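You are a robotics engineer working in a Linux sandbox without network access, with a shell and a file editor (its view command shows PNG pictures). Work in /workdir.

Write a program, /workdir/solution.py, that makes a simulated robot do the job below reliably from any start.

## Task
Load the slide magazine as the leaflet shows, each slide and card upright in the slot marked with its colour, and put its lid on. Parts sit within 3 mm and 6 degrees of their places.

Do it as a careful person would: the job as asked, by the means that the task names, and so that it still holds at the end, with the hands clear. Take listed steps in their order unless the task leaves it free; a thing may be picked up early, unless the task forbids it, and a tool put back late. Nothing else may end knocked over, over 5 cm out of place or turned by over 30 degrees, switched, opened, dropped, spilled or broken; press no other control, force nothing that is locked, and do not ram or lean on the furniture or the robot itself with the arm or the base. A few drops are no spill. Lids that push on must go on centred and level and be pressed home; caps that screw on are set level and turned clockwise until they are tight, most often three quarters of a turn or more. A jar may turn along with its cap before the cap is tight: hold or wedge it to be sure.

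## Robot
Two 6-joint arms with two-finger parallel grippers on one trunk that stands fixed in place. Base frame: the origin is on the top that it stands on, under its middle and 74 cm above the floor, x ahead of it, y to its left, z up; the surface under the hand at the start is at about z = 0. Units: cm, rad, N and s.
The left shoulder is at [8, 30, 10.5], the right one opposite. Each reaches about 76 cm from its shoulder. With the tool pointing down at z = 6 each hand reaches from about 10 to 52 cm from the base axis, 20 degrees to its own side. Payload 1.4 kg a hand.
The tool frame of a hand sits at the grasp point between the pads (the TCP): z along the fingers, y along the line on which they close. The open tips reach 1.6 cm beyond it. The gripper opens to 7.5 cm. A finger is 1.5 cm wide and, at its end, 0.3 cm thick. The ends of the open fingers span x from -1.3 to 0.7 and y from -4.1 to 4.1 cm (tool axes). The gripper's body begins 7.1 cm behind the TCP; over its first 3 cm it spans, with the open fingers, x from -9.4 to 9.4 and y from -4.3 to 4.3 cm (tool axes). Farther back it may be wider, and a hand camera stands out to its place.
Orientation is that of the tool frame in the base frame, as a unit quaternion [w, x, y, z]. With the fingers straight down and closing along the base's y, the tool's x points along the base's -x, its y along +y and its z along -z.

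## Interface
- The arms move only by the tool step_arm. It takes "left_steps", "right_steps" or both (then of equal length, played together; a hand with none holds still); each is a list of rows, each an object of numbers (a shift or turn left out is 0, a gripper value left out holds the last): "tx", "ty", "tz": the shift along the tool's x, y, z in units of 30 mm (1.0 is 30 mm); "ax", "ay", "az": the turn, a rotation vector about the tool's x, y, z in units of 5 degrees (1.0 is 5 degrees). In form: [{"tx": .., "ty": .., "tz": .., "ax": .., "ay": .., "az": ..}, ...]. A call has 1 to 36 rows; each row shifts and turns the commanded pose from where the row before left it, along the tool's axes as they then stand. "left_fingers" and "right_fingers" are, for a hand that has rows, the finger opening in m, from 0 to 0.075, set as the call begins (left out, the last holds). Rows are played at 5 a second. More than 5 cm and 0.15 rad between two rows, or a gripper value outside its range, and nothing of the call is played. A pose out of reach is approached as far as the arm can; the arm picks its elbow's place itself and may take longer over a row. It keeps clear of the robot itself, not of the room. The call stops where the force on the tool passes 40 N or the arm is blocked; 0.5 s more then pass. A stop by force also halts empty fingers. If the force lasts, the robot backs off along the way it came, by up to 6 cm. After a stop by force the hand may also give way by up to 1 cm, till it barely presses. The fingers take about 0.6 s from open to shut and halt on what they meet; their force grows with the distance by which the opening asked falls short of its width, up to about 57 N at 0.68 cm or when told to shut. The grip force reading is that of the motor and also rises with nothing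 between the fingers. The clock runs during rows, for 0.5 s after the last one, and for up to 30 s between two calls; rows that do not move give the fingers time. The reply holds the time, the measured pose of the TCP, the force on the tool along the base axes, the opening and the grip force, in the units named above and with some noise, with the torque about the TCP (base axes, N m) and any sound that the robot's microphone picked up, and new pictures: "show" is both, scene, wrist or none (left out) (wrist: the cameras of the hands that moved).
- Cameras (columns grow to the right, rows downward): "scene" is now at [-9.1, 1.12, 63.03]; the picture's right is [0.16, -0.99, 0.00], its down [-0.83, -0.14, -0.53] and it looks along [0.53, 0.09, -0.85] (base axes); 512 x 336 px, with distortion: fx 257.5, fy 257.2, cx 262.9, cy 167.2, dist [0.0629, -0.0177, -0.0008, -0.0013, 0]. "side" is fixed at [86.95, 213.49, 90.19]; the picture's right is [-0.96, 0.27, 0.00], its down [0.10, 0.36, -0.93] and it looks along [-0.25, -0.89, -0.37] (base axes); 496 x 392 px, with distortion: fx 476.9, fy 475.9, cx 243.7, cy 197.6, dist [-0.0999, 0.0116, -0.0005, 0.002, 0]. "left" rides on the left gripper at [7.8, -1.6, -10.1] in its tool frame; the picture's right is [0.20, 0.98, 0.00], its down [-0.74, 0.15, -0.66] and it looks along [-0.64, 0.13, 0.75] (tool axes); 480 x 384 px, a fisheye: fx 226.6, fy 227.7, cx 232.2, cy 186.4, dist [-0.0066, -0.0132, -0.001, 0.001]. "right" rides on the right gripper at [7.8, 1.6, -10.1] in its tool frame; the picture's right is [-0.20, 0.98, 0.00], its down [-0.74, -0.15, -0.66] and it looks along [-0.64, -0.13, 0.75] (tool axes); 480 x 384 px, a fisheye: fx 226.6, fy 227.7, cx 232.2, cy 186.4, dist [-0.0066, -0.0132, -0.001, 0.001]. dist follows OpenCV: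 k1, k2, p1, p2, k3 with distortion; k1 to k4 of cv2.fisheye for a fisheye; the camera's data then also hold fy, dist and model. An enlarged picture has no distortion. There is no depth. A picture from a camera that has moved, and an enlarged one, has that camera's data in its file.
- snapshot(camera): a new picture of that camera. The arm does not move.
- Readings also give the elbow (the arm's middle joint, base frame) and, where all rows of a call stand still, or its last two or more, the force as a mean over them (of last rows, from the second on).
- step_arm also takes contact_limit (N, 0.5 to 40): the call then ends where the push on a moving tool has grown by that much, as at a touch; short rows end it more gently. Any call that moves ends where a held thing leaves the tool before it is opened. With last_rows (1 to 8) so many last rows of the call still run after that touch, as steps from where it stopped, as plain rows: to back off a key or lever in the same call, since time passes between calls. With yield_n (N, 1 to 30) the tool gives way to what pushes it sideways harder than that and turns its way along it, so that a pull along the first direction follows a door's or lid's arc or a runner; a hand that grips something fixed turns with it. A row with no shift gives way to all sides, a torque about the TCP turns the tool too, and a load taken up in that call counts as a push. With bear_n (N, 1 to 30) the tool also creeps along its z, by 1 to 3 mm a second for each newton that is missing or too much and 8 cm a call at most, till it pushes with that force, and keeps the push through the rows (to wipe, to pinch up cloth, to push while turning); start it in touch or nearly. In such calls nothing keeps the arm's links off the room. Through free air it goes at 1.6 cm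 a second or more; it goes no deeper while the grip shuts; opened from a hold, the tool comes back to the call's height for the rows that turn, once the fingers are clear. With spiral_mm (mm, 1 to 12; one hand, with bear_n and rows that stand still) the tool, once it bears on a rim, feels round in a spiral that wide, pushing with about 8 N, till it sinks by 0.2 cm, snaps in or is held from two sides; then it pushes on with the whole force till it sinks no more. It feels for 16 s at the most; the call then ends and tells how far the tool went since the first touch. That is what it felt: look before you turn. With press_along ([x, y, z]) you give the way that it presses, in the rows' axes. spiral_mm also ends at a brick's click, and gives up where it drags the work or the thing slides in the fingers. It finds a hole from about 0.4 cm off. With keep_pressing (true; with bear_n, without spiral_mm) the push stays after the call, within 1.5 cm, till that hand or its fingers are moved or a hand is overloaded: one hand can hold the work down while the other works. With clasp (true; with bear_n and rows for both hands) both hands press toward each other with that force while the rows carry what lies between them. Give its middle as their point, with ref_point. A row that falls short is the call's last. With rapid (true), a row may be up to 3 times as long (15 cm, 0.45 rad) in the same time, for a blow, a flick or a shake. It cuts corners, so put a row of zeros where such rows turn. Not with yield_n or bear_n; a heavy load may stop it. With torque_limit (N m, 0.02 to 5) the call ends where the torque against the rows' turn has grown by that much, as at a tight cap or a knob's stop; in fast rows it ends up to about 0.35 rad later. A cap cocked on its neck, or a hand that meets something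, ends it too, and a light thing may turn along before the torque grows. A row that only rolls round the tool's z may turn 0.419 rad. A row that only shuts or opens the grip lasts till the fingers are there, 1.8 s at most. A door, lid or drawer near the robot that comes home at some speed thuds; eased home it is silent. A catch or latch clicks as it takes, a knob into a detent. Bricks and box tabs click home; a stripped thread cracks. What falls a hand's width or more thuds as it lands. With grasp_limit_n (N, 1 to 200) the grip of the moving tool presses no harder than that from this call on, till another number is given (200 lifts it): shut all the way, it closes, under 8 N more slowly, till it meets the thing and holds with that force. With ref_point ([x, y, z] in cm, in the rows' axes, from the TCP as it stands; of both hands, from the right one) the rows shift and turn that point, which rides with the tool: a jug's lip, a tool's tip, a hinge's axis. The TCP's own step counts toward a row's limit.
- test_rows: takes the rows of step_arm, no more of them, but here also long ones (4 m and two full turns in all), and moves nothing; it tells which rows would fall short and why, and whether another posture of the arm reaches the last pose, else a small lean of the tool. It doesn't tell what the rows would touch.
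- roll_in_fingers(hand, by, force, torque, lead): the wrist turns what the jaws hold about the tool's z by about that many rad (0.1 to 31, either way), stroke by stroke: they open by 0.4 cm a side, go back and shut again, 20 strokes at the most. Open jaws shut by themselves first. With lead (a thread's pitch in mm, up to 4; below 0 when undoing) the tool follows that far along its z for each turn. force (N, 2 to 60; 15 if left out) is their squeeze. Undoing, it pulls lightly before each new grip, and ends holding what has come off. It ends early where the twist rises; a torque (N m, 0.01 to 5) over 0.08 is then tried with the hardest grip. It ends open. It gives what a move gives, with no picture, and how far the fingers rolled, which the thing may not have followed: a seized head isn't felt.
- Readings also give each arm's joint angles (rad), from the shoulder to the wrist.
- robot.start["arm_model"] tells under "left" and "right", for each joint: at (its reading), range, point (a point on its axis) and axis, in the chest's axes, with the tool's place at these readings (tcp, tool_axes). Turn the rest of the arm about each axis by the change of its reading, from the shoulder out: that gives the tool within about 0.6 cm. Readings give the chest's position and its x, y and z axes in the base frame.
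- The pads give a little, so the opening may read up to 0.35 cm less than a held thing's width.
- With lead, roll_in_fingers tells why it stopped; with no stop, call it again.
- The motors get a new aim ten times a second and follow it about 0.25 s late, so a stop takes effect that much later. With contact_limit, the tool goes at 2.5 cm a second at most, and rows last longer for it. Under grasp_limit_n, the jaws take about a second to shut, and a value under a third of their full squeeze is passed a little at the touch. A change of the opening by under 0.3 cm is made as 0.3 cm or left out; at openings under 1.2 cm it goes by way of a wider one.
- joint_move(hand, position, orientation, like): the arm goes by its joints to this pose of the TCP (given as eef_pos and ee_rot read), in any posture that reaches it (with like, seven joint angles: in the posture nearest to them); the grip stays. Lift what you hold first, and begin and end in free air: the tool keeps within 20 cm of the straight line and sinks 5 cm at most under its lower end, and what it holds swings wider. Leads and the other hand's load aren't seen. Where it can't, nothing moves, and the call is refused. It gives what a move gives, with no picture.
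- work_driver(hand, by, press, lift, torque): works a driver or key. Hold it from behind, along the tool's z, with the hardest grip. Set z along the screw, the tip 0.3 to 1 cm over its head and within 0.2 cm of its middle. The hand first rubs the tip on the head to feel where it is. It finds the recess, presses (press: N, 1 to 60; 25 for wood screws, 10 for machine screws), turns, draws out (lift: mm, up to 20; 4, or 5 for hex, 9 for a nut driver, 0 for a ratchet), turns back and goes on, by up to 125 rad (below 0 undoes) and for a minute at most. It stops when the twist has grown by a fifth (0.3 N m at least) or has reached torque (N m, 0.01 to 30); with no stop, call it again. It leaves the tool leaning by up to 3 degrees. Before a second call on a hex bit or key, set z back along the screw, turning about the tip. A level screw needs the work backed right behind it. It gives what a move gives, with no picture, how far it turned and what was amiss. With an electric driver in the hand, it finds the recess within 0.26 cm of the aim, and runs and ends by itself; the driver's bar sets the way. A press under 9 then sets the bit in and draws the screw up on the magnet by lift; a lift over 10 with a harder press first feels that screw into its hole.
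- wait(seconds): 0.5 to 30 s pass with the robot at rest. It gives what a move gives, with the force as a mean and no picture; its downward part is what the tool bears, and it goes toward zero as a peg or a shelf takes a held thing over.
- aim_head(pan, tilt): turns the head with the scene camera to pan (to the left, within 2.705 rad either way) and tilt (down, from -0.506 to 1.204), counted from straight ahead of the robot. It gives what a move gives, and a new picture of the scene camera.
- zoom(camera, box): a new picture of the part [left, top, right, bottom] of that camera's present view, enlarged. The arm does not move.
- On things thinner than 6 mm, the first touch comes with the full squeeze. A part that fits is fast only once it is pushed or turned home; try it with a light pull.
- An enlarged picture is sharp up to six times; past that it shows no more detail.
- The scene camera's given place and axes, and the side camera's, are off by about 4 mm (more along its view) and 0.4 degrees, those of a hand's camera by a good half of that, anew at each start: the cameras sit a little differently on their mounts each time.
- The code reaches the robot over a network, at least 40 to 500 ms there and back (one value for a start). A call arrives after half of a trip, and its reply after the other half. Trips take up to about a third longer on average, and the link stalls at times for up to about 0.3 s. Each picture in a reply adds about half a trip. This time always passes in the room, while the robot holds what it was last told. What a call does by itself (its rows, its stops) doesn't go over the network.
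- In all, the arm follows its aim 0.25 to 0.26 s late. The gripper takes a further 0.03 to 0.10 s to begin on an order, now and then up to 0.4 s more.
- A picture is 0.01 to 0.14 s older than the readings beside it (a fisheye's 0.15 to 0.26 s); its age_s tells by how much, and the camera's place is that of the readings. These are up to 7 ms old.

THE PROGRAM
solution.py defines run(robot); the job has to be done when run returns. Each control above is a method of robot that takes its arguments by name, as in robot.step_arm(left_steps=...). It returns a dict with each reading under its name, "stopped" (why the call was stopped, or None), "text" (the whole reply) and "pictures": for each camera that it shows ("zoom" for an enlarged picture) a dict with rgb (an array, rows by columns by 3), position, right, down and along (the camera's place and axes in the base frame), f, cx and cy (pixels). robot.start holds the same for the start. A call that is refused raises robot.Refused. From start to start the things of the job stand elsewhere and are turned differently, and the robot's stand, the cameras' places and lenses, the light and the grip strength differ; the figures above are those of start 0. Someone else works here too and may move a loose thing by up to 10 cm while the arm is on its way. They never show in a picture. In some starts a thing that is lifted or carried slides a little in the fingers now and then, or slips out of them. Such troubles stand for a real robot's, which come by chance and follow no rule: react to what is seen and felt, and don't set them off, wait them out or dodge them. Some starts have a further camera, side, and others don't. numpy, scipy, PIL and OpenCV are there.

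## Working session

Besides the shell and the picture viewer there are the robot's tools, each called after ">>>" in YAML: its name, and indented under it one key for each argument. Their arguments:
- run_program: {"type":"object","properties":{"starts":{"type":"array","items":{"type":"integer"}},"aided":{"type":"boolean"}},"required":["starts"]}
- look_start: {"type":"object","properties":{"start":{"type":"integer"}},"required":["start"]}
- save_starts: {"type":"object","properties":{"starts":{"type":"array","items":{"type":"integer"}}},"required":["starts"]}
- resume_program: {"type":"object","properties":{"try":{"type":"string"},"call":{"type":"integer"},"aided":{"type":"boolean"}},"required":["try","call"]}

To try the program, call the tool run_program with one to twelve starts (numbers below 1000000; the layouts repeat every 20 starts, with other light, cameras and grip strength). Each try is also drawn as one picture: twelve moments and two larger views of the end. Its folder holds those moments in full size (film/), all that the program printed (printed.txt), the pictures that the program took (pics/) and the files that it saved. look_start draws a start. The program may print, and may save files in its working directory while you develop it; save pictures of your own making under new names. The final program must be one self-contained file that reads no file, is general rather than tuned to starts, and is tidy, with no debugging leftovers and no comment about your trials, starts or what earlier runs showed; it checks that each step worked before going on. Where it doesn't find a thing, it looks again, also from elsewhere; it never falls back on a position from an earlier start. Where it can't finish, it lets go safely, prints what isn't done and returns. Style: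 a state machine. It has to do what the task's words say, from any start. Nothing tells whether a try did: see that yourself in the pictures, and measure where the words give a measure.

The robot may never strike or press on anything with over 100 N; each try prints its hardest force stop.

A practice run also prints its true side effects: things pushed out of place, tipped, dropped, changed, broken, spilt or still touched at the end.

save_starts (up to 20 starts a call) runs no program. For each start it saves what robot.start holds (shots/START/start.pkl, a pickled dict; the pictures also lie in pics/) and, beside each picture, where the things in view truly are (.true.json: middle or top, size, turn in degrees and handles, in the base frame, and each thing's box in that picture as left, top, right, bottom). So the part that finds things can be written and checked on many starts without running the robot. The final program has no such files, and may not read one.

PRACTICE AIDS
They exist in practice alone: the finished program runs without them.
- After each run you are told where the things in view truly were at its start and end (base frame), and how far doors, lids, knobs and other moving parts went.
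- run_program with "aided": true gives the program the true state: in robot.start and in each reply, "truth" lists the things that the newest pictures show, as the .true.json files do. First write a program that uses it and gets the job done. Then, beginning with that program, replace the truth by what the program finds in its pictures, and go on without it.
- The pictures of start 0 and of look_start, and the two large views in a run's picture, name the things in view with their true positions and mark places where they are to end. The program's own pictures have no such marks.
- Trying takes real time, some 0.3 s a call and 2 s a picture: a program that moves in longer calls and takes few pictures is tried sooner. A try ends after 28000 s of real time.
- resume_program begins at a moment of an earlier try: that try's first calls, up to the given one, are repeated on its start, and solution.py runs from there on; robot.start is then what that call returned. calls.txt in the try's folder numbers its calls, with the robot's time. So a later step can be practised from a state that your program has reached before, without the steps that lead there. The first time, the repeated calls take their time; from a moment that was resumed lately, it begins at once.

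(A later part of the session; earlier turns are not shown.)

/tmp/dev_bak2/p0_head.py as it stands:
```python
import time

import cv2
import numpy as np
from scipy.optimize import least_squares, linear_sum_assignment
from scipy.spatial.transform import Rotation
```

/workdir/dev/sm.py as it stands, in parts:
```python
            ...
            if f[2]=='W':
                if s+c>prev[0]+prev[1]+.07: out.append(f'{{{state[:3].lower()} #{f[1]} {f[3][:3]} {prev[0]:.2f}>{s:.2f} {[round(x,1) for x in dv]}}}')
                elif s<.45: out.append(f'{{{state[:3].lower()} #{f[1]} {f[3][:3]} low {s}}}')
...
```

>>> run_program:
  starts: [25,106,207,310,411,512,614,715,816,918]
  aided: true

```text
start 25: the program ran to its end; ended at 739 s after 419 calls; force stops 0; side effects: none; picture: runs/023_start25/film.png
truly, at the start (base frame, cm): slide magazine middle [34.8, -21.5, 1.9], turned -38.0 degrees; index card middle [55.0, -56.6, 3.8], turned -46.0 degrees; yellow slide middle [43.9, -45.1, 3.3], turned -46.0 degrees; blue slide middle [49.5, -50.9, 3.3], turned -46.0 degrees; white slide middle [51.5, -43.4, 4.5], turned -46.0 degrees; red slide middle [16.3, 5.3, 4.5], turned -38.0 degrees; teal slide middle [45.9, -37.7, 4.5], turned -46.0 degrees; black slide middle [38.4, -39.4, 3.3], turned -46.0 degrees; index card middle [15.4, -2.4, 3.8], turned -38.0 degrees; orange slide middle [9.1, 2.6, 3.3], turned -38.0 degrees; purple slide middle [57.0, -49.2, 4.5], turned -46.0 degrees; green slide middle [21.7, -7.3, 3.3], turned -38.0 degrees; pink slide middle [28.9, -4.6, 4.5], turned -38.0 degrees; grey slide middle [22.6, 0.4, 4.5], turned -38.0 degrees; brown slide middle [28.0, -12.2, 3.3], turned -38.0 degrees; magazine lid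 middle [66.1, -38.8, 3.6], turned 30.0 degrees
truly, at the end (base frame, cm): slide magazine middle [34.8, -21.5, 1.9], turned -39.0 degrees; index card middle [32.0, -25.0, 4.6], turned -39.0 degrees; yellow slide middle [32.5, -24.3, 4.1], turned -39.0 degrees; blue slide middle [32.9, -23.7, 4.1], turned -39.0 degrees; white slide middle [33.5, -23.0, 4.1], turned -39.0 degrees; red slide middle [34.0, -22.5, 4.1], turned 141.0 degrees; teal slide middle [34.5, -21.9, 4.1], turned -39.0 degrees; black slide middle [35.0, -21.2, 4.1], turned -39.0 degrees; index card middle [35.5, -20.6, 4.6], turned 141.0 degrees; orange slide middle [36.0, -20.0, 4.1], turned 141.0 degrees; purple slide middle [36.4, -19.3, 4.1], turned -39.0 degrees; green slide middle [36.9, -18.7, 4.1], turned 141.0 degrees; pink slide middle [37.4, -18.1, 4.1], turned -39.0 degrees; grey slide middle [38.0, -17.5, 4.1], turned 141.0 degrees; brown slide middle [38.4, -16.8, 4.1], turned -39.0 degrees; magazine lid middle [35.2, -20.9, 6.2], turned -39.0 degrees
The magazine is loaded and its lid is on.

start 106: the program ran to its end; ended at 857 s after 482 calls; force stops 0; side effects: none; picture: runs/023_start106/film.png
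truly, at the start (base frame, cm): slide magazine middle [40.2, 16.1, 1.9], turned -140.0 degrees; index card middle [12.5, -5.3, 3.8], turned -135.0 degrees; yellow slide middle [23.7, 6.1, 3.3], turned -135.0 degrees; blue slide middle [18.1, 0.4, 3.3], turned -135.0 degrees; white slide middle [25.6, -1.4, 4.5], turned -135.0 degrees; red slide middle [68.6, 37.3, 4.5], turned -136.0 degrees; teal slide middle [31.2, 4.2, 4.5], turned -135.0 degrees; black slide middle [29.4, 11.7, 3.3], turned -135.0 degrees; index card middle [61.1, 39.3, 3.8], turned -136.0 degrees; orange slide middle [66.9, 44.9, 3.3], turned -136.0 degrees; purple slide middle [20.0, -7.1, 4.5], turned -135.0 degrees; green slide middle [55.3, 33.8, 3.3], turned -136.0 degrees; pink slide middle [57.0, 26.3, 4.5], turned -136.0 degrees; grey slide middle [62.8, 31.8, 4.5], turned -136.0 degrees; brown slide middle [49.6, 28.3, 3.3], turned -136.0 degrees; magazine lid middle [32.3, -20.5, 3.6], turned -92.0 degrees
truly, at the end (base frame, cm): slide magazine middle [40.2, 16.0, 1.9], turned -140.0 degrees; index card middle [40.9, 15.2, 4.6], turned 40.0 degrees; yellow slide middle [37.8, 18.8, 4.1], turned 40.0 degrees; blue slide middle [38.4, 18.3, 4.1], turned 40.0 degrees; white slide middle [38.9, 17.7, 4.1], turned 40.0 degrees; red slide middle [39.4, 17.1, 4.1], turned -140.0 degrees; teal slide middle [39.9, 16.4, 4.1], turned 40.0 degrees; black slide middle [40.4, 15.8, 4.1], turned -140.0 degrees; index card middle [37.3, 19.4, 4.6], turned -140.0 degrees; orange slide middle [41.4, 14.5, 4.1], turned -140.0 degrees; purple slide middle [41.9, 13.9, 4.1], turned 40.0 degrees; green slide middle [42.4, 13.3, 4.1], turned -140.0 degrees; pink slide middle [43.0, 12.8, 4.1],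 turned -140.0 degrees; grey slide middle [43.5, 12.1, 4.1], turned -140.0 degrees; brown slide middle [43.9, 11.5, 4.1], turned -140.0 degrees; magazine lid middle [40.7, 15.4, 6.2], turned 40.0 degrees
Trouble: the lid has moved
The magazine is loaded and its lid is on.

start 207: the program ran to its end; ended at 1014 s after 626 calls; force stops 0; side effects: none; picture: runs/023_start207/film.png
truly, at the start (base frame, cm): slide magazine middle [37.3, -20.7, 1.9], turned -48.0 degrees; index card middle [60.5, -48.9, 3.8], turned -38.0 degrees; yellow slide middle [47.9, -39.0, 3.3], turned -38.0 degrees; blue slide middle [54.2, -44.0, 3.3], turned -38.0 degrees; white slide middle [55.2, -36.3, 4.5], turned -38.0 degrees; red slide middle [13.4, 8.1, 4.5], turned -34.0 degrees; teal slide middle [48.9, -31.4, 4.5], turned -38.0 degrees; black slide middle [41.6, -34.1, 3.3], turned -38.0 degrees; index card middle [13.1, 0.4, 3.8], turned -34.0 degrees; orange slide middle [6.4, 4.8, 3.3], turned -34.0 degrees; purple slide middle [61.4, -41.3, 4.5], turned -38.0 degrees; green slide middle [19.7, -4.1, 3.3], turned -34.0 degrees; pink slide middle [26.7, -0.9, 4.5], turned -34.0 degrees; grey slide middle [20.1, 3.6, 4.5], turned -34.0 degrees; brown slide middle [26.4, -8.6, 3.3], turned -34.0 degrees; magazine lid middle [64.6, -32.1, 3.6], turned 47.0 degrees
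truly, at the end (base frame, cm): slide magazine middle [37.3, -20.7, 1.9], turned -49.0 degrees; index card middle [34.0, -23.7, 4.6], turned -49.0 degrees; yellow slide middle [34.6, -23.1, 4.1], turned -48.0 degrees; blue slide middle [35.2, -22.6, 4.1], turned -49.0 degrees; white slide middle [35.8, -22.1, 4.1], turned -49.0 degrees; red slide middle [36.4, -21.6, 4.1], turned 131.0 degrees; teal slide middle [36.9, -21.0, 4.1], turned -49.0 degrees; black slide middle [37.6, -20.5, 4.1], turned -49.0 degrees; index card middle [38.2, -20.0, 4.6], turned 131.0 degrees; orange slide middle [38.8, -19.5, 4.1], turned 131.0 degrees; purple slide middle [39.4, -18.9, 4.1], turned -49.0 degrees; green slide middle [40.0, -18.3, 4.1], turned 131.0 degrees; pink slide middle [40.6, -17.9, 4.1], turned -49.0 degrees; grey slide middle [41.1, -17.3, 4.1], turned 131.0 degrees; brown slide middle [41.8, -16.8, 4.1], turned -49.0 degrees; magazine lid middle [38.0, -20.2, 6.2], turned 131.0 degrees
Trouble: the lid isn't in sight
Trouble: the lid isn't in sight
Trouble: the grey slide doesn't go in
The magazine is loaded and its lid is on.

start 310: the program ran to its end; ended at 892 s after 477 calls; force stops 0; side effects: none; picture: runs/023_start310/film.png
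truly, at the start (base frame, cm): slide magazine middle [30.7, 31.5, 1.9], turned -131.0 degrees; index card middle [11.3, -2.3, 3.8], turned -133.0 degrees; yellow slide middle [22.3, 9.3, 3.3], turned -133.0 degrees; blue slide middle [16.8, 3.5, 3.3], turned -133.0 degrees; white slide middle [24.3, 1.9, 4.5], turned -133.0 degrees; red slide middle [70.4, 37.1, 4.5], turned -122.0 degrees; teal slide middle [29.8, 7.7, 4.5], turned -133.0 degrees; black slide middle [27.8, 15.1, 3.3], turned -133.0 degrees; index card middle [62.7, 37.2, 3.8], turned -122.0 degrees; orange slide middle [67.0, 44.0, 3.3], turned -122.0 degrees; purple slide middle [18.8, -3.9, 4.5], turned -133.0 degrees; green slide middle [58.5, 30.5, 3.3], turned -122.0 degrees; pink slide middle [61.9, 23.6, 4.5], turned -122.0 degrees; grey slide middle [66.2, 30.3, 4.5], turned -122.0 degrees; brown slide middle [54.2, 23.7, 3.3], turned -122.0 degrees; magazine lid middle [32.4, -13.6, 3.6], turned -72.0 degrees
truly, at the end (base frame, cm): slide magazine middle [30.7, 31.4, 1.9], turned -131.0 degrees; index card middle [31.6, 30.7, 4.6], turned 49.0 degrees; yellow slide middle [27.9, 33.8, 4.1], turned 49.0 degrees; blue slide middle [28.5, 33.3, 4.1], turned 49.0 degrees; white slide middle [29.2, 32.8, 4.1], turned 49.0 degrees; red slide middle [29.8, 32.2, 4.1], turned -131.0 degrees; teal slide middle [30.4, 31.7, 4.1], turned 49.0 degrees; black slide middle [31.0, 31.2, 4.1], turned -131.0 degrees; index card middle [27.4, 34.4, 4.6], turned -131.0 degrees; orange slide middle [32.2, 30.2, 4.1], turned -131.0 degrees; purple slide middle [32.7, 29.6, 4.1], turned 49.0 degrees; green slide middle [33.4, 29.2, 4.1], turned -131.0 degrees; pink slide middle [33.9, 28.6, 4.1],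 turned -131.0 degrees; grey slide middle [34.6, 28.0, 4.1], turned -131.0 degrees; brown slide middle [35.2, 27.5, 4.1], turned -132.0 degrees; magazine lid middle [31.3, 30.9, 6.2], turned 49.0 degrees
Trouble: the fingers missed the red slide
Trouble: the magazine isn't where it was
Trouble: the magazine isn't where it was
The magazine is loaded and its lid is on.

start 411: the program ran to its end; ended at 855 s after 450 calls; force stops 0; side effects: none; picture: runs/023_start411/film.png
truly, at the start (base frame, cm): slide magazine middle [39.3, 17.6, 1.9], turned -130.0 degrees; index card middle [8.1, -7.2, 3.8], turned -129.0 degrees; yellow slide middle [18.2, 5.2, 3.3], turned -129.0 degrees; blue slide middle [13.1, -1.0, 3.3], turned -129.0 degrees; white slide middle [20.8, -2.1, 4.5], turned -129.0 degrees; red slide middle [70.1, 31.7, 4.5], turned -145.0 degrees; teal slide middle [25.8, 4.1, 4.5], turned -129.0 degrees; black slide middle [23.2, 11.4, 3.3], turned -129.0 degrees; index card middle [63.0, 34.8, 3.8], turned -145.0 degrees; orange slide middle [69.6, 39.4, 3.3], turned -145.0 degrees; purple slide middle [15.7, -8.3, 4.5], turned -129.0 degrees; green slide middle [56.4, 30.3, 3.3], turned -145.0 degrees; pink slide middle [56.9, 22.6, 4.5], turned -145.0 degrees; grey slide middle [63.5, 27.1, 4.5], turned -145.0 degrees; brown slide middle [49.9, 25.7, 3.3], turned -145.0 degrees; magazine lid middle [33.6, -14.1, 3.6], turned -21.0 degrees
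truly, at the end (base frame, cm): slide magazine middle [39.3, 17.5, 1.9], turned -130.0 degrees; index card middle [40.2, 16.8, 4.6], turned 50.0 degrees; yellow slide middle [36.5, 19.8, 4.1], turned 50.0 degrees; blue slide middle [37.2, 19.4, 4.1], turned 51.0 degrees; white slide middle [37.8, 18.8, 4.1], turned 50.0 degrees; red slide middle [38.4, 18.4, 4.1], turned -130.0 degrees; teal slide middle [39.0, 17.9, 4.1], turned 50.0 degrees; black slide middle [39.6, 17.3, 4.1], turned 50.0 degrees; index card middle [35.9, 20.4, 4.6], turned -129.0 degrees; orange slide middle [40.8, 16.3, 4.1], turned -130.0 degrees; purple slide middle [41.4, 15.8, 4.1], turned 50.0 degrees; green slide middle [42.0, 15.3, 4.1], turned -130.0 degrees; pink slide middle [42.7, 14.8, 4.1], turned -130.0 degrees; grey slide middle [43.3, 14.3, 4.1], turned -130.0 degrees; brown slide middle [43.9, 13.7, 4.1], turned -130.0 degrees; magazine lid middle [39.9, 17.1, 6.2], turned 50.0 degrees
The magazine is loaded and its lid is on.

start 512: the program ran to its end; ended at 730 s after 413 calls; force stops 0; side effects: none; picture: runs/023_start512/film.png
truly, at the start (base frame, cm): slide magazine middle [39.2, 17.7, 1.9], turned -130.0 degrees; index card middle [11.3, -8.4, 3.8], turned -123.0 degrees; yellow slide middle [20.1, 5.0, 3.3], turned -123.0 degrees; blue slide middle [15.7, -1.7, 3.3], turned -123.0 degrees; white slide middle [23.4, -2.0, 4.5], turned -123.0 degrees; red slide middle [62.0, 39.5, 4.5], turned -137.0 degrees; teal slide middle [27.8, 4.7, 4.5], turned -123.0 degrees; black slide middle [24.5, 11.7, 3.3], turned -123.0 degrees; index card middle [54.5, 41.6, 3.8], turned -137.0 degrees; orange slide middle [60.4, 47.1, 3.3],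 turned -137.0 degrees; purple slide middle [19.0, -8.7, 4.5], turned -123.0 degrees; green slide middle [48.7, 36.2, 3.3], turned -137.0 degrees; pink slide middle [50.3, 28.6, 4.5], turned -137.0 degrees; grey slide middle [56.1, 34.1, 4.5], turned -137.0 degrees; brown slide middle [42.8, 30.7, 3.3], turned -137.0 degrees; magazine lid middle [26.5, -14.7, 3.6], turned 145.0 degrees
truly, at the end (base frame, cm): slide magazine middle [39.3, 17.7, 1.9], turned -130.0 degrees; index card middle [40.1, 17.0, 4.6], turned 50.0 degrees; yellow slide middle [36.4, 20.0, 4.1], turned 50.0 degrees; blue slide middle [37.0, 19.5, 4.1], turned 50.0 degrees; white slide middle [37.7, 19.1, 4.1], turned 50.0 degrees; red slide middle [38.2, 18.5, 4.1], turned -130.0 degrees; teal slide middle [38.8, 18.0, 4.1], turned 50.0 degrees; black slide middle [39.6, 17.5, 4.1], turned 50.0 degrees; index card middle [35.9, 20.6, 4.6], turned -129.0 degrees; orange slide middle [40.7, 16.4, 4.1], turned -130.0 degrees; purple slide middle [41.4, 16.0, 4.1], turned 50.0 degrees; green slide middle [41.9, 15.4, 4.1], turned -130.0 degrees; pink slide middle [42.6, 14.9, 4.1], turned -130.0 degrees; grey slide middle [43.1, 14.4, 4.1], turned -130.0 degrees; brown slide middle [43.8, 13.9, 4.1], turned -130.0 degrees; magazine lid middle [39.8, 17.2, 6.2], turned -130.0 degrees
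The magazine is loaded and its lid is on.

start 614: the program ran to its end; ended at 812 s after 445 calls; force stops 0; side effects: none; picture: runs/023_start614/film.png
truly, at the start (base frame, cm): slide magazine middle [43.5, 13.9, 1.9], turned -129.0 degrees; index card middle [10.4, -3.3, 3.8], turned -134.0 degrees; yellow slide middle [21.5, 8.1, 3.3], turned -134.0 degrees; blue slide middle [16.0, 2.4, 3.3], turned -134.0 degrees; white slide middle [23.5, 0.7, 4.5], turned -134.0 degrees; red slide middle [58.6, 44.4, 4.5], turned -113.0 degrees; teal slide middle [29.1, 6.4, 4.5], turned -134.0 degrees; black slide middle [27.1, 13.9, 3.3], turned -134.0 degrees; index card middle [50.9, 43.3, 3.8], turned -113.0 degrees; orange slide middle [54.1, 50.7, 3.3], turned -113.0 degrees; purple slide middle [17.9, -5.1, 4.5], turned -134.0 degrees; green slide middle [47.8, 36.0, 3.3], turned -113.0 degrees; pink slide middle [52.2, 29.7, 4.5], turned -113.0 degrees; grey slide middle [55.4, 37.0, 4.5], turned -113.0 degrees; brown slide middle [44.6, 28.7, 3.3], turned -113.0 degrees; magazine lid middle [36.0, -16.9, 3.6], turned 109.0 degrees
truly, at the end (base frame, cm): slide magazine middle [43.5, 13.9, 1.9], turned -129.0 degrees; index card middle [44.4, 13.1, 4.6], turned 51.0 degrees; yellow slide middle [40.7, 16.2, 4.1], turned 51.0 degrees; blue slide middle [41.3, 15.7, 4.1], turned 51.0 degrees; white slide middle [41.9, 15.2, 4.1], turned 51.0 degrees; red slide middle [42.5, 14.7, 4.1], turned -129.0 degrees; teal slide middle [43.1, 14.2, 4.1], turned 51.0 degrees; black slide middle [43.8, 13.7, 4.1], turned -129.0 degrees; index card middle [40.1, 16.7, 4.6], turned -129.0 degrees; orange slide middle [45.0, 12.7, 4.1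], turned -129.0 degrees; purple slide middle [45.7, 12.2, 4.1], turned 51.0 degrees; green slide middle [46.2, 11.7, 4.1], turned -129.0 degrees; pink slide middle [46.9, 11.2, 4.1], turned -129.0 degrees; grey slide middle [47.5, 10.6, 4.1], turned -129.0 degrees; brown slide middle [48.1, 10.1, 4.1], turned -129.0 degrees; magazine lid middle [44.1, 13.4, 6.2], turned -129.0 degrees
The magazine is loaded and its lid is on.

start 715: the program ran to its end; ended at 833 s after 461 calls; force stops 0; side effects: none; picture: runs/023_start715/film.png
truly, at the start (base frame, cm): slide magazine middle [39.7, 16.4, 1.9], turned -142.0 degrees; index card middle [10.8, -9.5, 3.8], turned -123.0 degrees; yellow slide middle [19.5, 4.0, 3.3], turned -123.0 degrees; blue slide middle [15.1, -2.8, 3.3], turned -123.0 degrees; white slide middle [22.9, -3.0, 4.5], turned -123.0 degrees; red slide middle [61.9, 42.8, 4.5], turned -121.0 degrees; teal slide middle [27.2, 3.8, 4.5], turned -123.0 degrees; black slide middle [23.8, 10.7, 3.3], turned -123.0 degrees; index card middle [54.2, 42.7, 3.8], turned -121.0 degrees; orange slide middle [58.3, 49.6, 3.3], turned -121.0 degrees; purple slide middle [18.5, -9.7, 4.5], turned -123.0 degrees; green slide middle [50.0, 35.9, 3.3], turned -121.0 degrees; pink slide middle [53.6, 29.1, 4.5], turned -121.0 degrees; grey slide middle [57.8, 35.9, 4.5], turned -121.0 degrees; brown slide middle [45.9, 29.0, 3.3], turned -121.0 degrees; magazine lid middle [31.9, -12.4, 3.6], turned -150.0 degrees
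truly, at the end (base frame, cm): slide magazine middle [39.7, 16.4, 1.9], turned -142.0 degrees; index card middle [40.4, 15.5, 4.6], turned 38.0 degrees; yellow slide middle [37.4, 19.3, 4.1], turned 38.0 degrees; blue slide middle [37.9, 18.6, 4.1], turned 38.0 degrees; white slide middle [38.4, 18.0, 4.1], turned 38.0 degrees; red slide middle [38.8, 17.4, 4.1], turned -142.0 degrees; teal slide middle [39.3, 16.7, 4.1], turned 38.0 degrees; black slide middle [39.8, 16.1, 4.1], turned 38.0 degrees; index card middle [36.9, 19.9, 4.6], turned -142.0 degrees; orange slide middle [40.9, 14.9, 4.1], turned -142.0 degrees; purple slide middle [41.4, 14.3, 4.1], turned 38.0 degrees; green slide middle [41.8, 13.6, 4.1], turned -142.0 degrees; pink slide middle [42.3, 13.0, 4.1], turned -142.0 degrees; grey slide middle [42.8, 12.4, 4.1], turned -142.0 degrees; brown slide middle [43.4, 11.7, 4.1], turned -142.0 degrees; magazine lid middle [40.2, 15.9, 6.2], turned -142.0 degrees
Trouble: the blue slide isn't where it was
Trouble: the blue slide isn't where it was
The magazine is loaded and its lid is on.

start 816: the program ran to its end; ended at 856 s after 404 calls; force stops 0; side effects: none; picture: runs/023_start816/film.png
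truly, at the start (base frame, cm): slide magazine middle [37.9, 18.8, 1.9], turned -142.0 degrees; index card middle [12.0, -8.5, 3.8], turned -130.0 degrees; yellow slide middle [22.3, 3.8, 3.3], turned -130.0 degrees; blue slide middle [17.2, -2.3, 3.3], turned -130.0 degrees; white slide middle [24.8, -3.5, 4.5], turned -130.0 degrees; red slide middle [69.0, 35.7, 4.5], turned -123.0 degrees; teal slide middle [29.9, 2.7, 4.5], turned -130.0 degrees; black slide middle [27.4, 10.0, 3.3], turned -130.0 degrees; index card middle [61.3, 36.0, 3.8], turned -123.0 degrees; orange slide middle [65.7, 42.7, 3.3], turned -123.0 degrees; purple slide middle [19.7, -9.6, 4.5], turned -130.0 degrees; green slide middle [56.9, 29.3, 3.3], turned -123.0 degrees; pink slide middle [60.2, 22.3, 4.5], turned -123.0 degrees; grey slide middle [64.6, 29.0, 4.5], turned -123.0 degrees; brown slide middle [52.5, 22.6, 3.3], turned -123.0 degrees; magazine lid middle [32.3, -16.2, 3.6], turned -175.0 degrees
truly, at the end (base frame, cm): slide magazine middle [37.9, 18.7, 1.9], turned -141.0 degrees; index card middle [35.1, 22.1, 4.6], turned 39.0 degrees; yellow slide middle [35.6, 21.5, 4.1], turned 39.0 degrees; blue slide middle [36.1, 20.9, 4.1], turned 39.0 degrees; white slide middle [36.6, 20.2, 4.1], turned 39.0 degrees; red slide middle [37.1, 19.6, 4.1], turned -141.0 degrees; teal slide middle [37.6, 19.0, 4.1], turned 39.0 degrees; black slide middle [38.1, 18.4, 4.1], turned 39.0 degrees; index card middle [38.6, 17.8, 4.6], turned -141.0 degrees; orange slide middle [39.1, 17.1, 4.1], turned -141.0 degrees; purple slide middle [39.6, 16.5, 4.1], turned 39.0 degrees; green slide middle [40.1, 15.9, 4.1], turned -141.0 degrees; pink slide middle [40.6, 15.3, 4.1],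 turned -141.0 degrees; grey slide middle [41.1, 14.6, 4.1], turned -141.0 degrees; brown slide middle [41.6, 14.0, 4.1], turned -141.0 degrees; magazine lid middle [38.4, 18.1, 6.2], turned -141.0 degrees
The magazine is loaded and its lid is on.

start 918: the program ran to its end; ended at 844 s after 440 calls; force stops 0; side effects: none; picture: runs/023_start918/film.png
truly, at the start (base frame, cm): slide magazine middle [35.2, 13.1, 1.9], turned -137.0 degrees; index card middle [4.2, -7.8, 3.8], turned -134.0 degrees; yellow slide middle [15.3, 3.7, 3.3], turned -134.0 degrees; blue slide middle [9.7, -2.0, 3.3], turned -134.0 degrees; white slide middle [17.3, -3.7, 4.5], turned -134.0 degrees; red slide middle [54.5, 44.5, 4.5], turned -126.0 degrees; teal slide middle [22.8, 2.1, 4.5], turned -134.0 degrees; black slide middle [20.8, 9.5, 3.3], turned -134.0 degrees; index card middle [46.8, 45.1, 3.8], turned -126.0 degrees; orange slide middle [51.4, 51.6, 3.3], turned -126.0 degrees; purple slide middle [11.8, -9.5, 4.5], turned -134.0 degrees; green slide middle [42.1, 38.6, 3.3], turned -126.0 degrees; pink slide middle [45.1, 31.5, 4.5], turned -126.0 degrees; grey slide middle [49.8, 38.0, 4.5], turned -126.0 degrees; brown slide middle [37.4, 32.1, 3.3], turned -126.0 degrees; magazine lid middle [24.7, -15.4, 3.6], turned 79.0 degrees
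truly, at the end (base frame, cm): slide magazine middle [35.2, 13.1, 1.9], turned -137.0 degrees; index card middle [32.2, 16.3, 4.6], turned 43.0 degrees; yellow slide middle [32.8, 15.8, 4.1], turned 43.0 degrees; blue slide middle [33.3, 15.2, 4.1], turned 43.0 degrees; white slide middle [33.8, 14.6, 4.1], turned 43.0 degrees; red slide middle [34.4, 14.0, 4.1], turned -137.0 degrees; teal slide middle [34.9, 13.4, 4.1], turned 43.0 degrees; black slide middle [35.5, 12.9, 4.1], turned 43.0 degrees; index card middle [36.0, 12.2, 4.6], turned -137.0 degrees; orange slide middle [36.6, 11.7, 4.1], turned -137.0 degrees; purple slide middle [37.1, 11.1, 4.1], turned 43.0 degrees; green slide middle [37.7, 10.6, 4.1], turned -137.0 degrees; pink slide middle [38.1, 9.9, 4.1], turned -137.0 degrees; grey slide middle [38.8, 9.4, 4.1], turned -137.0 degrees; brown slide middle [39.3, 8.8, 4.1], turned -137.0 degrees; magazine lid middle [35.7, 12.6, 6.2], turned 43.0 degrees
The magazine is loaded and its lid is on.
```

```bash
cd /workdir/dev; sed -i "s/if s+c>prev\[0\]+prev\[1\]+.07:/if s+c>prev[0]+prev[1]+.07 and (max(abs(x) for x in dv[:3])>.3 or max(abs(x) for x in dv[3:])>3):/" sm.py; python3 sm.py 23 | sed 's/<[0-9]* PRINT The mag[^>]*>//; s/ <[0-9]* END[^>]*>//; s/|[0-9]*:[lr]-[a-z]* i |/|/g; s/|[0-9]*:[lr]-[a-z]* i |/|/g; s/|[0-9]*:[lr]-[a-z]* i |/|/g' | cut -c1-1500
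```

```text
023_start106 |76:l-pin i i |135:l-pur |137:l-pur i i i |206:l-car i i i i |328:l-whi i i |434:l-lid {#402 lid 0.24} {gra #403 lid 0.24>0.59 [-0.9, -0.4, 0.2, -0.1, 0.0, -1.6]} <438 PRINT Trouble: the lid has moved> recover |444:l-lid i 
023_start207 <62 PRINT Trouble: the lid isn't in sight> recover <116 PRINT Trouble: the lid isn't in sight> recover |151:r-bro i i |192:r-gre i i i i <241 PRINT Trouble: the grey slide doesn't go in> recover i i |350:r-ora i i |555:r-car i |580:r-lid i i 
023_start25 |203:r-bla i |385:r-lid i 
023_start310 |77:l-pin {app #54 rac low 0.38} i |149:l-ora {gra #129 rac low 0.33} i |176:l-car {car #158 car 0.44>0.74 [-0.1, -0.0, -0.8, -0.1, -3.1, 0.1]} i |250:l-red {gra #225 rac 0.76>0.66 [0.1, -0.9, -0.1, -0.1, -0.2, -1.4]} <257 PRINT Trouble: the fingers missed the red slide> recover |264:l-red {gra #239 rac 0.77>0.63 [0.1, -0.9, -0.1, -0.1, -0.2, -1.4]} i {ins #252 red 0.63>0.83 [-0.0, -0.2, 0.0, -5.2, 0.1, 0.0]} i <298 PRINT Trouble: the magazine isn't where it was> recover i <317 PRINT Trouble: the magazine isn't where it was> recover i |415:l-car {gra #383 rac 0.66>0.42 [-0.1, 0.8, -0.0, -0.0, -0.0, 3.2]} i |443:l-lid {car #410 lid 0.78>0.68 [0.2, -0.0, -0.3, 0.0, 0.6, 0.0]} i {ins #424 lid 0.42>0.48 [0.2, -0.0, -0.1, -0.3, -4.3, 0.1]} 
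023_start411 |126:l-pur i i i |193:l-car i i i |416:l-lid i {ins #388 lid low 0.42} 
023_start512 |24:l-bro i i |177:l-car {gra #164 car 0.58>0.71 [-0.3, 0.0, 0.2, -0.0, -1.3, -0.1]} i |297:l-blu i i |381:l-lid {#367 lid 0.3} {ali #368 lid 0.30>0.62 [0.0, 0.1, -0.4, -0.0, 0.1, -0.0]} i 
023_start614 |48:l-gre i i (END [0.05, -0.03, -0.24, -0.16, -1.02, -0.08]) |127:l-pur i i |159:l-ora i i |268:l-red i i |301:l-whi i i |384:l-car {gra #361 rac 0.59>0.19 [3.2, -1.1, -0.0, 0.0, 0.0, -0.1]} i |410:l-lid i (END [-0.01, 0.04, -0.33, 0.12, -0.37, 0.27]) 
023_start715 |126:l-pur |128:l-pur {gra #111 pur 0.57>0.77 [-0.4, 0.0, 0.3, 0.1, 1.0, -0.1]} i |152:l-ora i i |191:l-car {gra #167 car 0.38>0.69 [-0.7, 0.0, 0.5, 0.1, 1.6, -0.2]} i i i |340:l-blu {#299 rac 0.34} {gra #300 rac low 0.34} <344 PRINT Trouble: the blue slide isn't where it was> recover |350:l-blu {app #310 rac 0.35>0.40 [0.7, 0.3, 0.0, 0.0, -0.1, -1.9]} {#312 rac 0.26} {gra #313 rac low 0.29} <354 PRINT Trouble: the blue slide isn't where it was> recover |407:l-car {gra #374 rac low 0.39} i |431:l-lid i (END [0.01, 0.03, -0.22, 1.11, 0.24, -0.05]) 
023_start816 |192:l-bla i |345:l-car {gra #321 rac low 0.44} i |369:l-lid i 
023_start918 |164:l-car {gra #156 car 0.65>0.76 [0.5, -0.0, 0.0, 0.1, 1.1, -0.0]} i i |221:l-tea i i |299:l-blu i i i |344:l-yel i i |383:l-car {gra #364 car 0.54>0.69 [-0.5, 0.0, 0.3, -0.0, -0.9, -0.1]} i |407:l-lid i 
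```

```bash
cd /workdir/dev; wc -l p[0-9]*.py; cat p0_head.py p1_geom.py p2_kin.py
```

```text
    6 p0_head.py
  198 p1_geom.py
  106 p2_kin.py
  272 p3_fit.py
  163 p4_kit.py
   76 p5_belief.py
  276 p6_arm.py
  156 p7_cell.py
  188 p8_plan.py
  272 p9_job.py
 1713 total
from functools import cached_property

import cv2
import numpy as np
from scipy.optimize import least_squares, linear_sum_assignment
from scipy.spatial.transform import Rotation

# ---------------------------------------------------------------- poses and cameras

UP = np.array([0.0, 0.0, 1.0])


def turn(vector):
    return Rotation.from_rotvec(vector).as_matrix()


def turn_of(R):
    return Rotation.from_matrix(R).as_rotvec()


def pose(R=np.eye(3), p=(0, 0, 0)):
    T = np.eye(4)
    T[:3, :3], T[:3, 3] = R, p
    return T


def shift(x=0.0, y=0.0, z=0.0):
    return pose(p=(x, y, z))


def flat(x, y, yaw, z=0.0):
    return pose(turn([0, 0, yaw]), (x, y, z))


def twist(v):
    return pose(turn(v[3:]), v[:3])


def untwist(T):
    return np.r_[T[:3, 3], turn_of(T[:3, :3])]


def inv(T):
    return pose(T[:3, :3].T, -T[:3, :3].T @ T[:3, 3])


def apply(T, points):
    return np.asarray(points, float) @ T[:3, :3].T + T[:3, 3]


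def heading(T):
    return float(np.arctan2(T[1, 0] - T[0, 1], T[0, 0] + T[1, 1]))


def levelled(T, z=0.0):
    return flat(T[0, 3], T[1, 3], heading(T), z)


def apart(A, B):
    """Distance (cm) and angle (rad) between two poses."""
    return np.linalg.norm(A[:3, 3] - B[:3, 3]), np.linalg.norm(turn_of(A[:3, :3].T @ B[:3, :3]))


def between(A, B, share):
    return A @ twist(share * untwist(inv(A) @ B))


def wrap(angle, period=2 * np.pi):
    return (angle + period / 2) % period - period / 2


def grid(*axes):
    return np.stack(np.meshgrid(*axes, indexing="ij"), -1).reshape(-1, len(axes))


HALF_TURN = flat(0, 0, np.pi)


class Picture:
    """A picture with its lens; T is the camera's pose as the robot reads it."""

    def __init__(self, data):
        self.rgb = np.asarray(data["rgb"])
        self.height, self.width = self.rgb.shape[:2]
        axes = np.c_[data["right"], data["down"], data["along"]]
        self.T = pose(Rotation.from_matrix(axes).as_matrix(), data["position"])
        self.f = np.array([data["f"], data.get("fy", data["f"])], float)
        self.c = np.array([data["cx"], data["cy"]], float)
        self.model, self.k = data.get("model"), data.get("dist")
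        self.blurs = {}

    def pixels(self, X):
        """Pixels of points that are given in the camera's frame."""
        xy, z = X[..., :2], X[..., 2:]
        if self.model == "fisheye":
            r = np.maximum(np.linalg.norm(xy, axis=-1, keepdims=True), 1e-9)
            t = np.arctan2(r, z)
            xy = xy / r * t * (1 + sum(k * t ** (2 * i + 2) for i, k in enumerate(self.k)))
        else:
            xy = xy / np.maximum(z, 1e-3)
            if self.model == "radial":
                r2 = np.minimum((xy ** 2).sum(-1, keepdims=True), 2.5)
                xy = xy * (1 + self.k[0] * r2 + self.k[1] * r2 ** 2)
        return xy * self.f + self.c

    def project(self, points):
        return self.pixels(apply(inv(self.T), points))

    def rays(self, uv):
        """Directions, in the camera's frame, through these pixels."""
        want = (np.asarray(uv, float) - self.c) / self.f
        xy = want.copy()
        for _ in range(8):
            r2 = (xy ** 2).sum(-1, keepdims=True)
            xy = want / (1 + self.k[0] * r2 + self.k[1] * r2 ** 2) if self.model else want
        if self.model == "fisheye":
            t = np.maximum(np.linalg.norm(xy, axis=-1, keepdims=True), 1e-9)
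            return np.concatenate([xy / t * np.sin(t), np.cos(t)], -1)
        return np.concatenate([xy, np.ones_like(xy[..., :1])], -1)

    def on_level(self, uv, z):
        """Where the rays through these pixels meet the level z."""
        d = self.rays(uv) @ self.T[:3, :3].T
        return self.T[:3, 3] + d * ((z - self.T[2, 3]) / np.minimum(d[..., 2:], -1e-3))

    def frame(self, X, margin=0.02):
        """The box whose enlargement shows these points, which are given in the camera's frame."""
        slopes, size = np.clip(X[:, :2] / np.maximum(X[:, 2:], 1), -1.6, 1.6), [self.width, self.height] * 2
        want = np.r_[slopes.min(0) - margin, slopes.max(0) + margin]
        aim = want.copy()
        for _ in range(8):
            x, y = (aim[:2] + aim[2:]) / 2
            sides = self.pixels(np.array([[aim[0], y, 1], [x, aim[1], 1], [aim[2], y, 1], [x, aim[3], 1]]))
            box = np.clip(sides[range(4), [0, 1, 0, 1]], [0, 0, 24, 24], np.subtract(size, [24, 24, 0, 0]))
            got = self.rays(grid(box[::2], box[1::2]))
            got = got[:, :2] / np.maximum(got[:, 2:], 0.2)
            aim += 0.6 * (want - np.r_[got.min(0), got.max(0)])
        box[2:] = np.maximum(box[2:], box[:2] + 24)
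        return [int(v) for v in box.round()]

    def inside(self, uv, margin=1.0):
        return ((uv >= margin) & (uv <= np.array([self.width, self.height]) - 1 - margin)).all(-1)

    def cast(self):
        """The light's colour and strength, going by the yellow table top."""
        rgb = self.rgb[::6, ::6].reshape(-1, 3) / 255
        top = (rgb[:, 1] > 0.75 * rgb[:, 0]) & (rgb[:, 2] < 0.8 * rgb[:, 1]) & (rgb[:, 1] > 0.4)
        return np.median(rgb[top], axis=0) / TOP if top.sum() > 50 else np.ones(3)

    @cached_property
    def softness(self):
        """How many times wider its edges are than those of a sharp picture."""
        grey = self.rgb.mean(2, dtype=np.float32)
        fine, coarse = (cv2.dilate(np.hypot(*np.gradient(cv2.GaussianBlur(grey, (0, 0), blur))), np.ones((5, 5))) + 1e-3
                        for blur in (0.7, 2.5))
        return float(np.clip(3.1 * np.median((coarse / fine)[coarse >= np.percentile(coarse, 92)]), 1, 1.8))

    def sample(self, uv, blur=0.7):
        """Colours (0..1) at these pixels."""
        if blur not in self.blurs:
            self.blurs[blur] = cv2.GaussianBlur(self.rgb.astype(np.float32) / 255, (0, 0), blur)
        count = uv.size // 2
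        at = np.zeros((count // 1024 + 1, 1024, 2), np.float32)
        at.reshape(-1, 2)[:count] = np.clip(uv.reshape(-1, 2), -9, 9999)
        out = cv2.remap(self.blurs[blur], at, None, cv2.INTER_LINEAR, borderMode=cv2.BORDER_REPLICATE)
        return out.reshape(-1, 3)[:count].reshape(uv.shape[:-1] + (3,))


class Box:
    """A box about the origin of T, with half sizes, and its colour where that is known."""

    def __init__(self, T, half, colour=None):
        self.T, self.half, self.colour = T, np.asarray(half, float), colour

    @classmethod
    def spanning(cls, low, high, colour=None):
        low, high = np.array(low, float), np.array(high, float)
        return cls(shift(*(low + high) / 2), np.abs(high - low) / 2, colour)

    def at(self, T):
        return Box(T @ self.T, self.half, self.colour)

    def grown(self, by):
        return Box(self.T, self.half + by, self.colour)

    def corners(self):
        return apply(self.T, grid([-1, 1], [-1, 1], [-1, 1]) * self.half)

    def distance(self, points):
        d = np.abs((points - self.T[:3, 3]) @ self.T[:3, :3]) - self.half
        return np.linalg.norm(np.maximum(d, 0), axis=-1) + np.minimum(d.max(-1), 0)

    def depth(self, points):
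        """Where the rays from the origin through these points enter the box, as shares of the way to them."""
        eye, d = inv(self.T)[:3, 3], points @ self.T[:3, :3]
        d = np.where(np.abs(d) < 1e-9, 1e-9, d)
        t0, t1 = (-self.half - eye) / d, (self.half - eye) / d
        enter, leave = np.minimum(t0, t1).max(-1), np.maximum(t0, t1).min(-1)
        return np.where((leave > enter) & (enter > 0), enter, np.inf)


def seen(points, boxes):
    """Whether points can be seen from the origin, past these boxes."""
    return np.all([np.ones(len(points), bool)] + [box.depth(points) > 1 for box in boxes], axis=0)

# ---------------------------------------------------------------- the arms' geometry

JOINTS = [0, 1, 3, 4, 5, 6]
TIP = 1.6


def about(axis, angle):
    """A stack of rotations about one coordinate axis."""
    R = np.zeros(np.shape(angle) + (3, 3))
    i, j = (axis + 1) % 3, (axis + 2) % 3
    R[..., axis, axis] = 1
    R[..., i, i] = R[..., j, j] = np.cos(angle)
    R[..., j, i] = np.sin(angle)
    R[..., i, j] = -R[..., j, i]
    return R


class Chain:
    """Closed-form kinematics of one arm, and the balls that stand for its bulk."""

    def __init__(self, start, hand):
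        model = start["arm_model"][hand]
        chest = np.array(start["chest position"], float)
        q, points = np.array(model["at"])[JOINTS], np.array(model["point"])[JOINTS] + chest
        self.limits = np.array(model["range"])[JOINTS]
        self.side = float(np.sign(model["axis"][0][2]))
        self.foot = np.array([points[0, 0], points[0, 1], 0.0])
        shoulder, elbow, wrist, bend = (points[1:5] - self.foot) @ about(2, self.side * q[0])
        self.shoulder = shoulder * [1, 0, 1]
        self.upper, self.fore = np.linalg.norm(elbow - shoulder), np.linalg.norm(wrist - elbow)
        self.kink = np.arctan2(*(wrist - elbow)[::2]) - q[1] - q[2]
        self.neck = (bend - wrist) @ about(1, q[1:4].sum())[:, 2]
        self.tool = np.zeros(3)
        T = self.forward(q)
        self.tool = (np.array(model["tcp"]) + chest - T[:3, 3]) @ T[:3, :3]
        camera = Picture(start["pictures"][hand]).T
        self.camera = inv(self.forward(q)) @ camera

    def frames(self, q):
        """Positions and axes of the upper arm, forearm, wrist and tool."""
        q = np.asarray(q, float)
        swing = about(2, self.side * q[..., 0])
        p1, R1 = self.foot + swing @ self.shoulder, swing @ about(1, q[..., 1])
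        p2, R2 = p1 + self.upper * R1[..., 2], R1 @ about(1, q[..., 2] + self.kink)
        p3, R3 = p2 + self.fore * R2[..., 2], R2 @ about(1, q[..., 3] - self.kink)
        R4 = R3 @ about(0, self.side * (q[..., 4] - np.pi / 2)) @ about(2, self.side * q[..., 5])
        return (p1, R1), (p2, R2), (p3, R3), (p3 + self.neck * R3[..., 2] + R4 @ self.tool, R4)

    def forward(self, q):
        p, R = self.frames(q)[3]
        T = np.zeros(p.shape[:-1] + (4, 4))
        T[..., :3, :3], T[..., :3, 3], T[..., 3, 3] = R, p, 1
        return T

    def jacobian(self, q):
        """Shift and turn of the TCP along the base axes, for each joint."""
        (p1, R1), (p2, _), (p3, R3), (p, R) = self.frames(q)
        bend = p3 + self.neck * R3[:, 2]
        axes = np.array([self.side * UP, R1[:, 1], R1[:, 1], R1[:, 1], self.side * R3[:, 0], self.side * R[:, 2]])
        return np.vstack([np.cross(axes, p - np.array([self.foot, p1, p2, p3, bend, bend])).T, axes.T])

    def inverse(self, T):
        """Joint angles for these poses, and the room (rad) to the nearest limit; below 0 is out of reach."""
        R = T[..., :3, :3]
        bend = T[..., :3, 3] - R @ self.tool - self.foot
        yaw = np.arctan2(bend[..., 1], bend[..., 0])
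        local = about(2, -yaw) @ R
        pitch = np.arctan2(local[..., 0, 2], local[..., 2, 2]) % (2 * np.pi)
        lean = -np.arcsin(np.clip(local[..., 1, 2], -1, 1))
        rest = about(0, -lean) @ about(1, -pitch) @ local
        out = np.hypot(bend[..., 0], bend[..., 1]) - self.neck * np.sin(pitch) - self.shoulder[0]
        up = bend[..., 2] - self.neck * np.cos(pitch) - self.shoulder[2]
        cos = (out ** 2 + up ** 2 - self.upper ** 2 - self.fore ** 2) / (2 * self.upper * self.fore)
        fold = np.arccos(np.clip(cos, -1, 1))
        lift = np.arctan2(out, up) - np.arctan2(self.fore * np.sin(fold), self.upper + self.fore * np.cos(fold))
        q = np.stack([self.side * yaw, lift, fold - self.kink, pitch - lift - fold + self.kink,
                      np.pi / 2 + self.side * lean, self.side * np.arctan2(rest[..., 1, 0], rest[..., 0, 0])], -1)
        return q, np.where(cos > 1, -0.3 - (cos - 1), self.room(q))

    def room(self, q):
        room = np.minimum(q - self.limits[:, 0], self.limits[:, 1] - q).min(-1)
        out = (self.shoulder[0] + self.upper * np.sin(q[..., 1]) + self.fore * np.sin(q[..., 1] + q[..., 2] + self.kink)
               + self.neck * np.sin(q[..., 1:4].sum(-1)))
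        return np.minimum(np.minimum(room, q[..., 2] + self.kink - 0.3), (out - 6) / 25)

    def hand_balls(self, opening):
        """Balls (x, y, z, radius) that fill the hand, in the tool frame."""
        balls = [(-4.45, 0, z, 3.1) for z in (-16.5, -14, -11.5)]
        balls += [(x, y, -8.7, 1.8) for x in (-7.6, -4.3, -0.8) for y in (-2.8, 0, 2.8)]
        lens = self.camera[:3, 3]
        balls += [(*lens, 2.2), (*(lens + [-3.5, 0, -0.8]), 1.0), (*(lens + [-6, 0, -1.3]), 1.0)]
        for z, back, radius in ((1.2, -0.3, 0.4), (0.3, -0.9, 0.45), (-0.8, -1.6, 0.55), (-2.2, -2.6, 0.75),
                                (-4.0, -4.2, 1.0), (-6.2, -8.2, 1.15)):
            for x in np.linspace(back, 0.1, 2 + int(-back / 2)):
                balls += [(x, s * (opening / 2 + radius - 0.2), z, radius) for s in (-1, 1)]
        return np.array(balls)

    def balls(self, q, hand):
        """Centres and radii of the whole arm's balls; those of the links come first."""
        links = ([(0, 0, z, 4.2) for z in (4, 9, 14, 19)] + [(0, 0, self.upper, 5.0)],
                 [(-4.5, 0, 4, 4.8), (-3.5, 0, 9, 4.0), (-2.3, 0, 14.5, 3.8), (-1, 0, 20, 3.8)],
                 [(0, 0, 0, 4.6), (-3.5, 0, 4, 3.4), (-3.5, 0, self.neck, 3.6), (0, 0, self.neck, 3.6)], hand)
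        centres = [p[..., None, :] + np.asarray(b)[:, :3] @ np.swapaxes(R, -1, -2)
                   for (p, R), b in zip(self.frames(q), links)]
        return np.concatenate(centres, -2), np.concatenate([np.asarray(b)[:, 3] for b in links])
```

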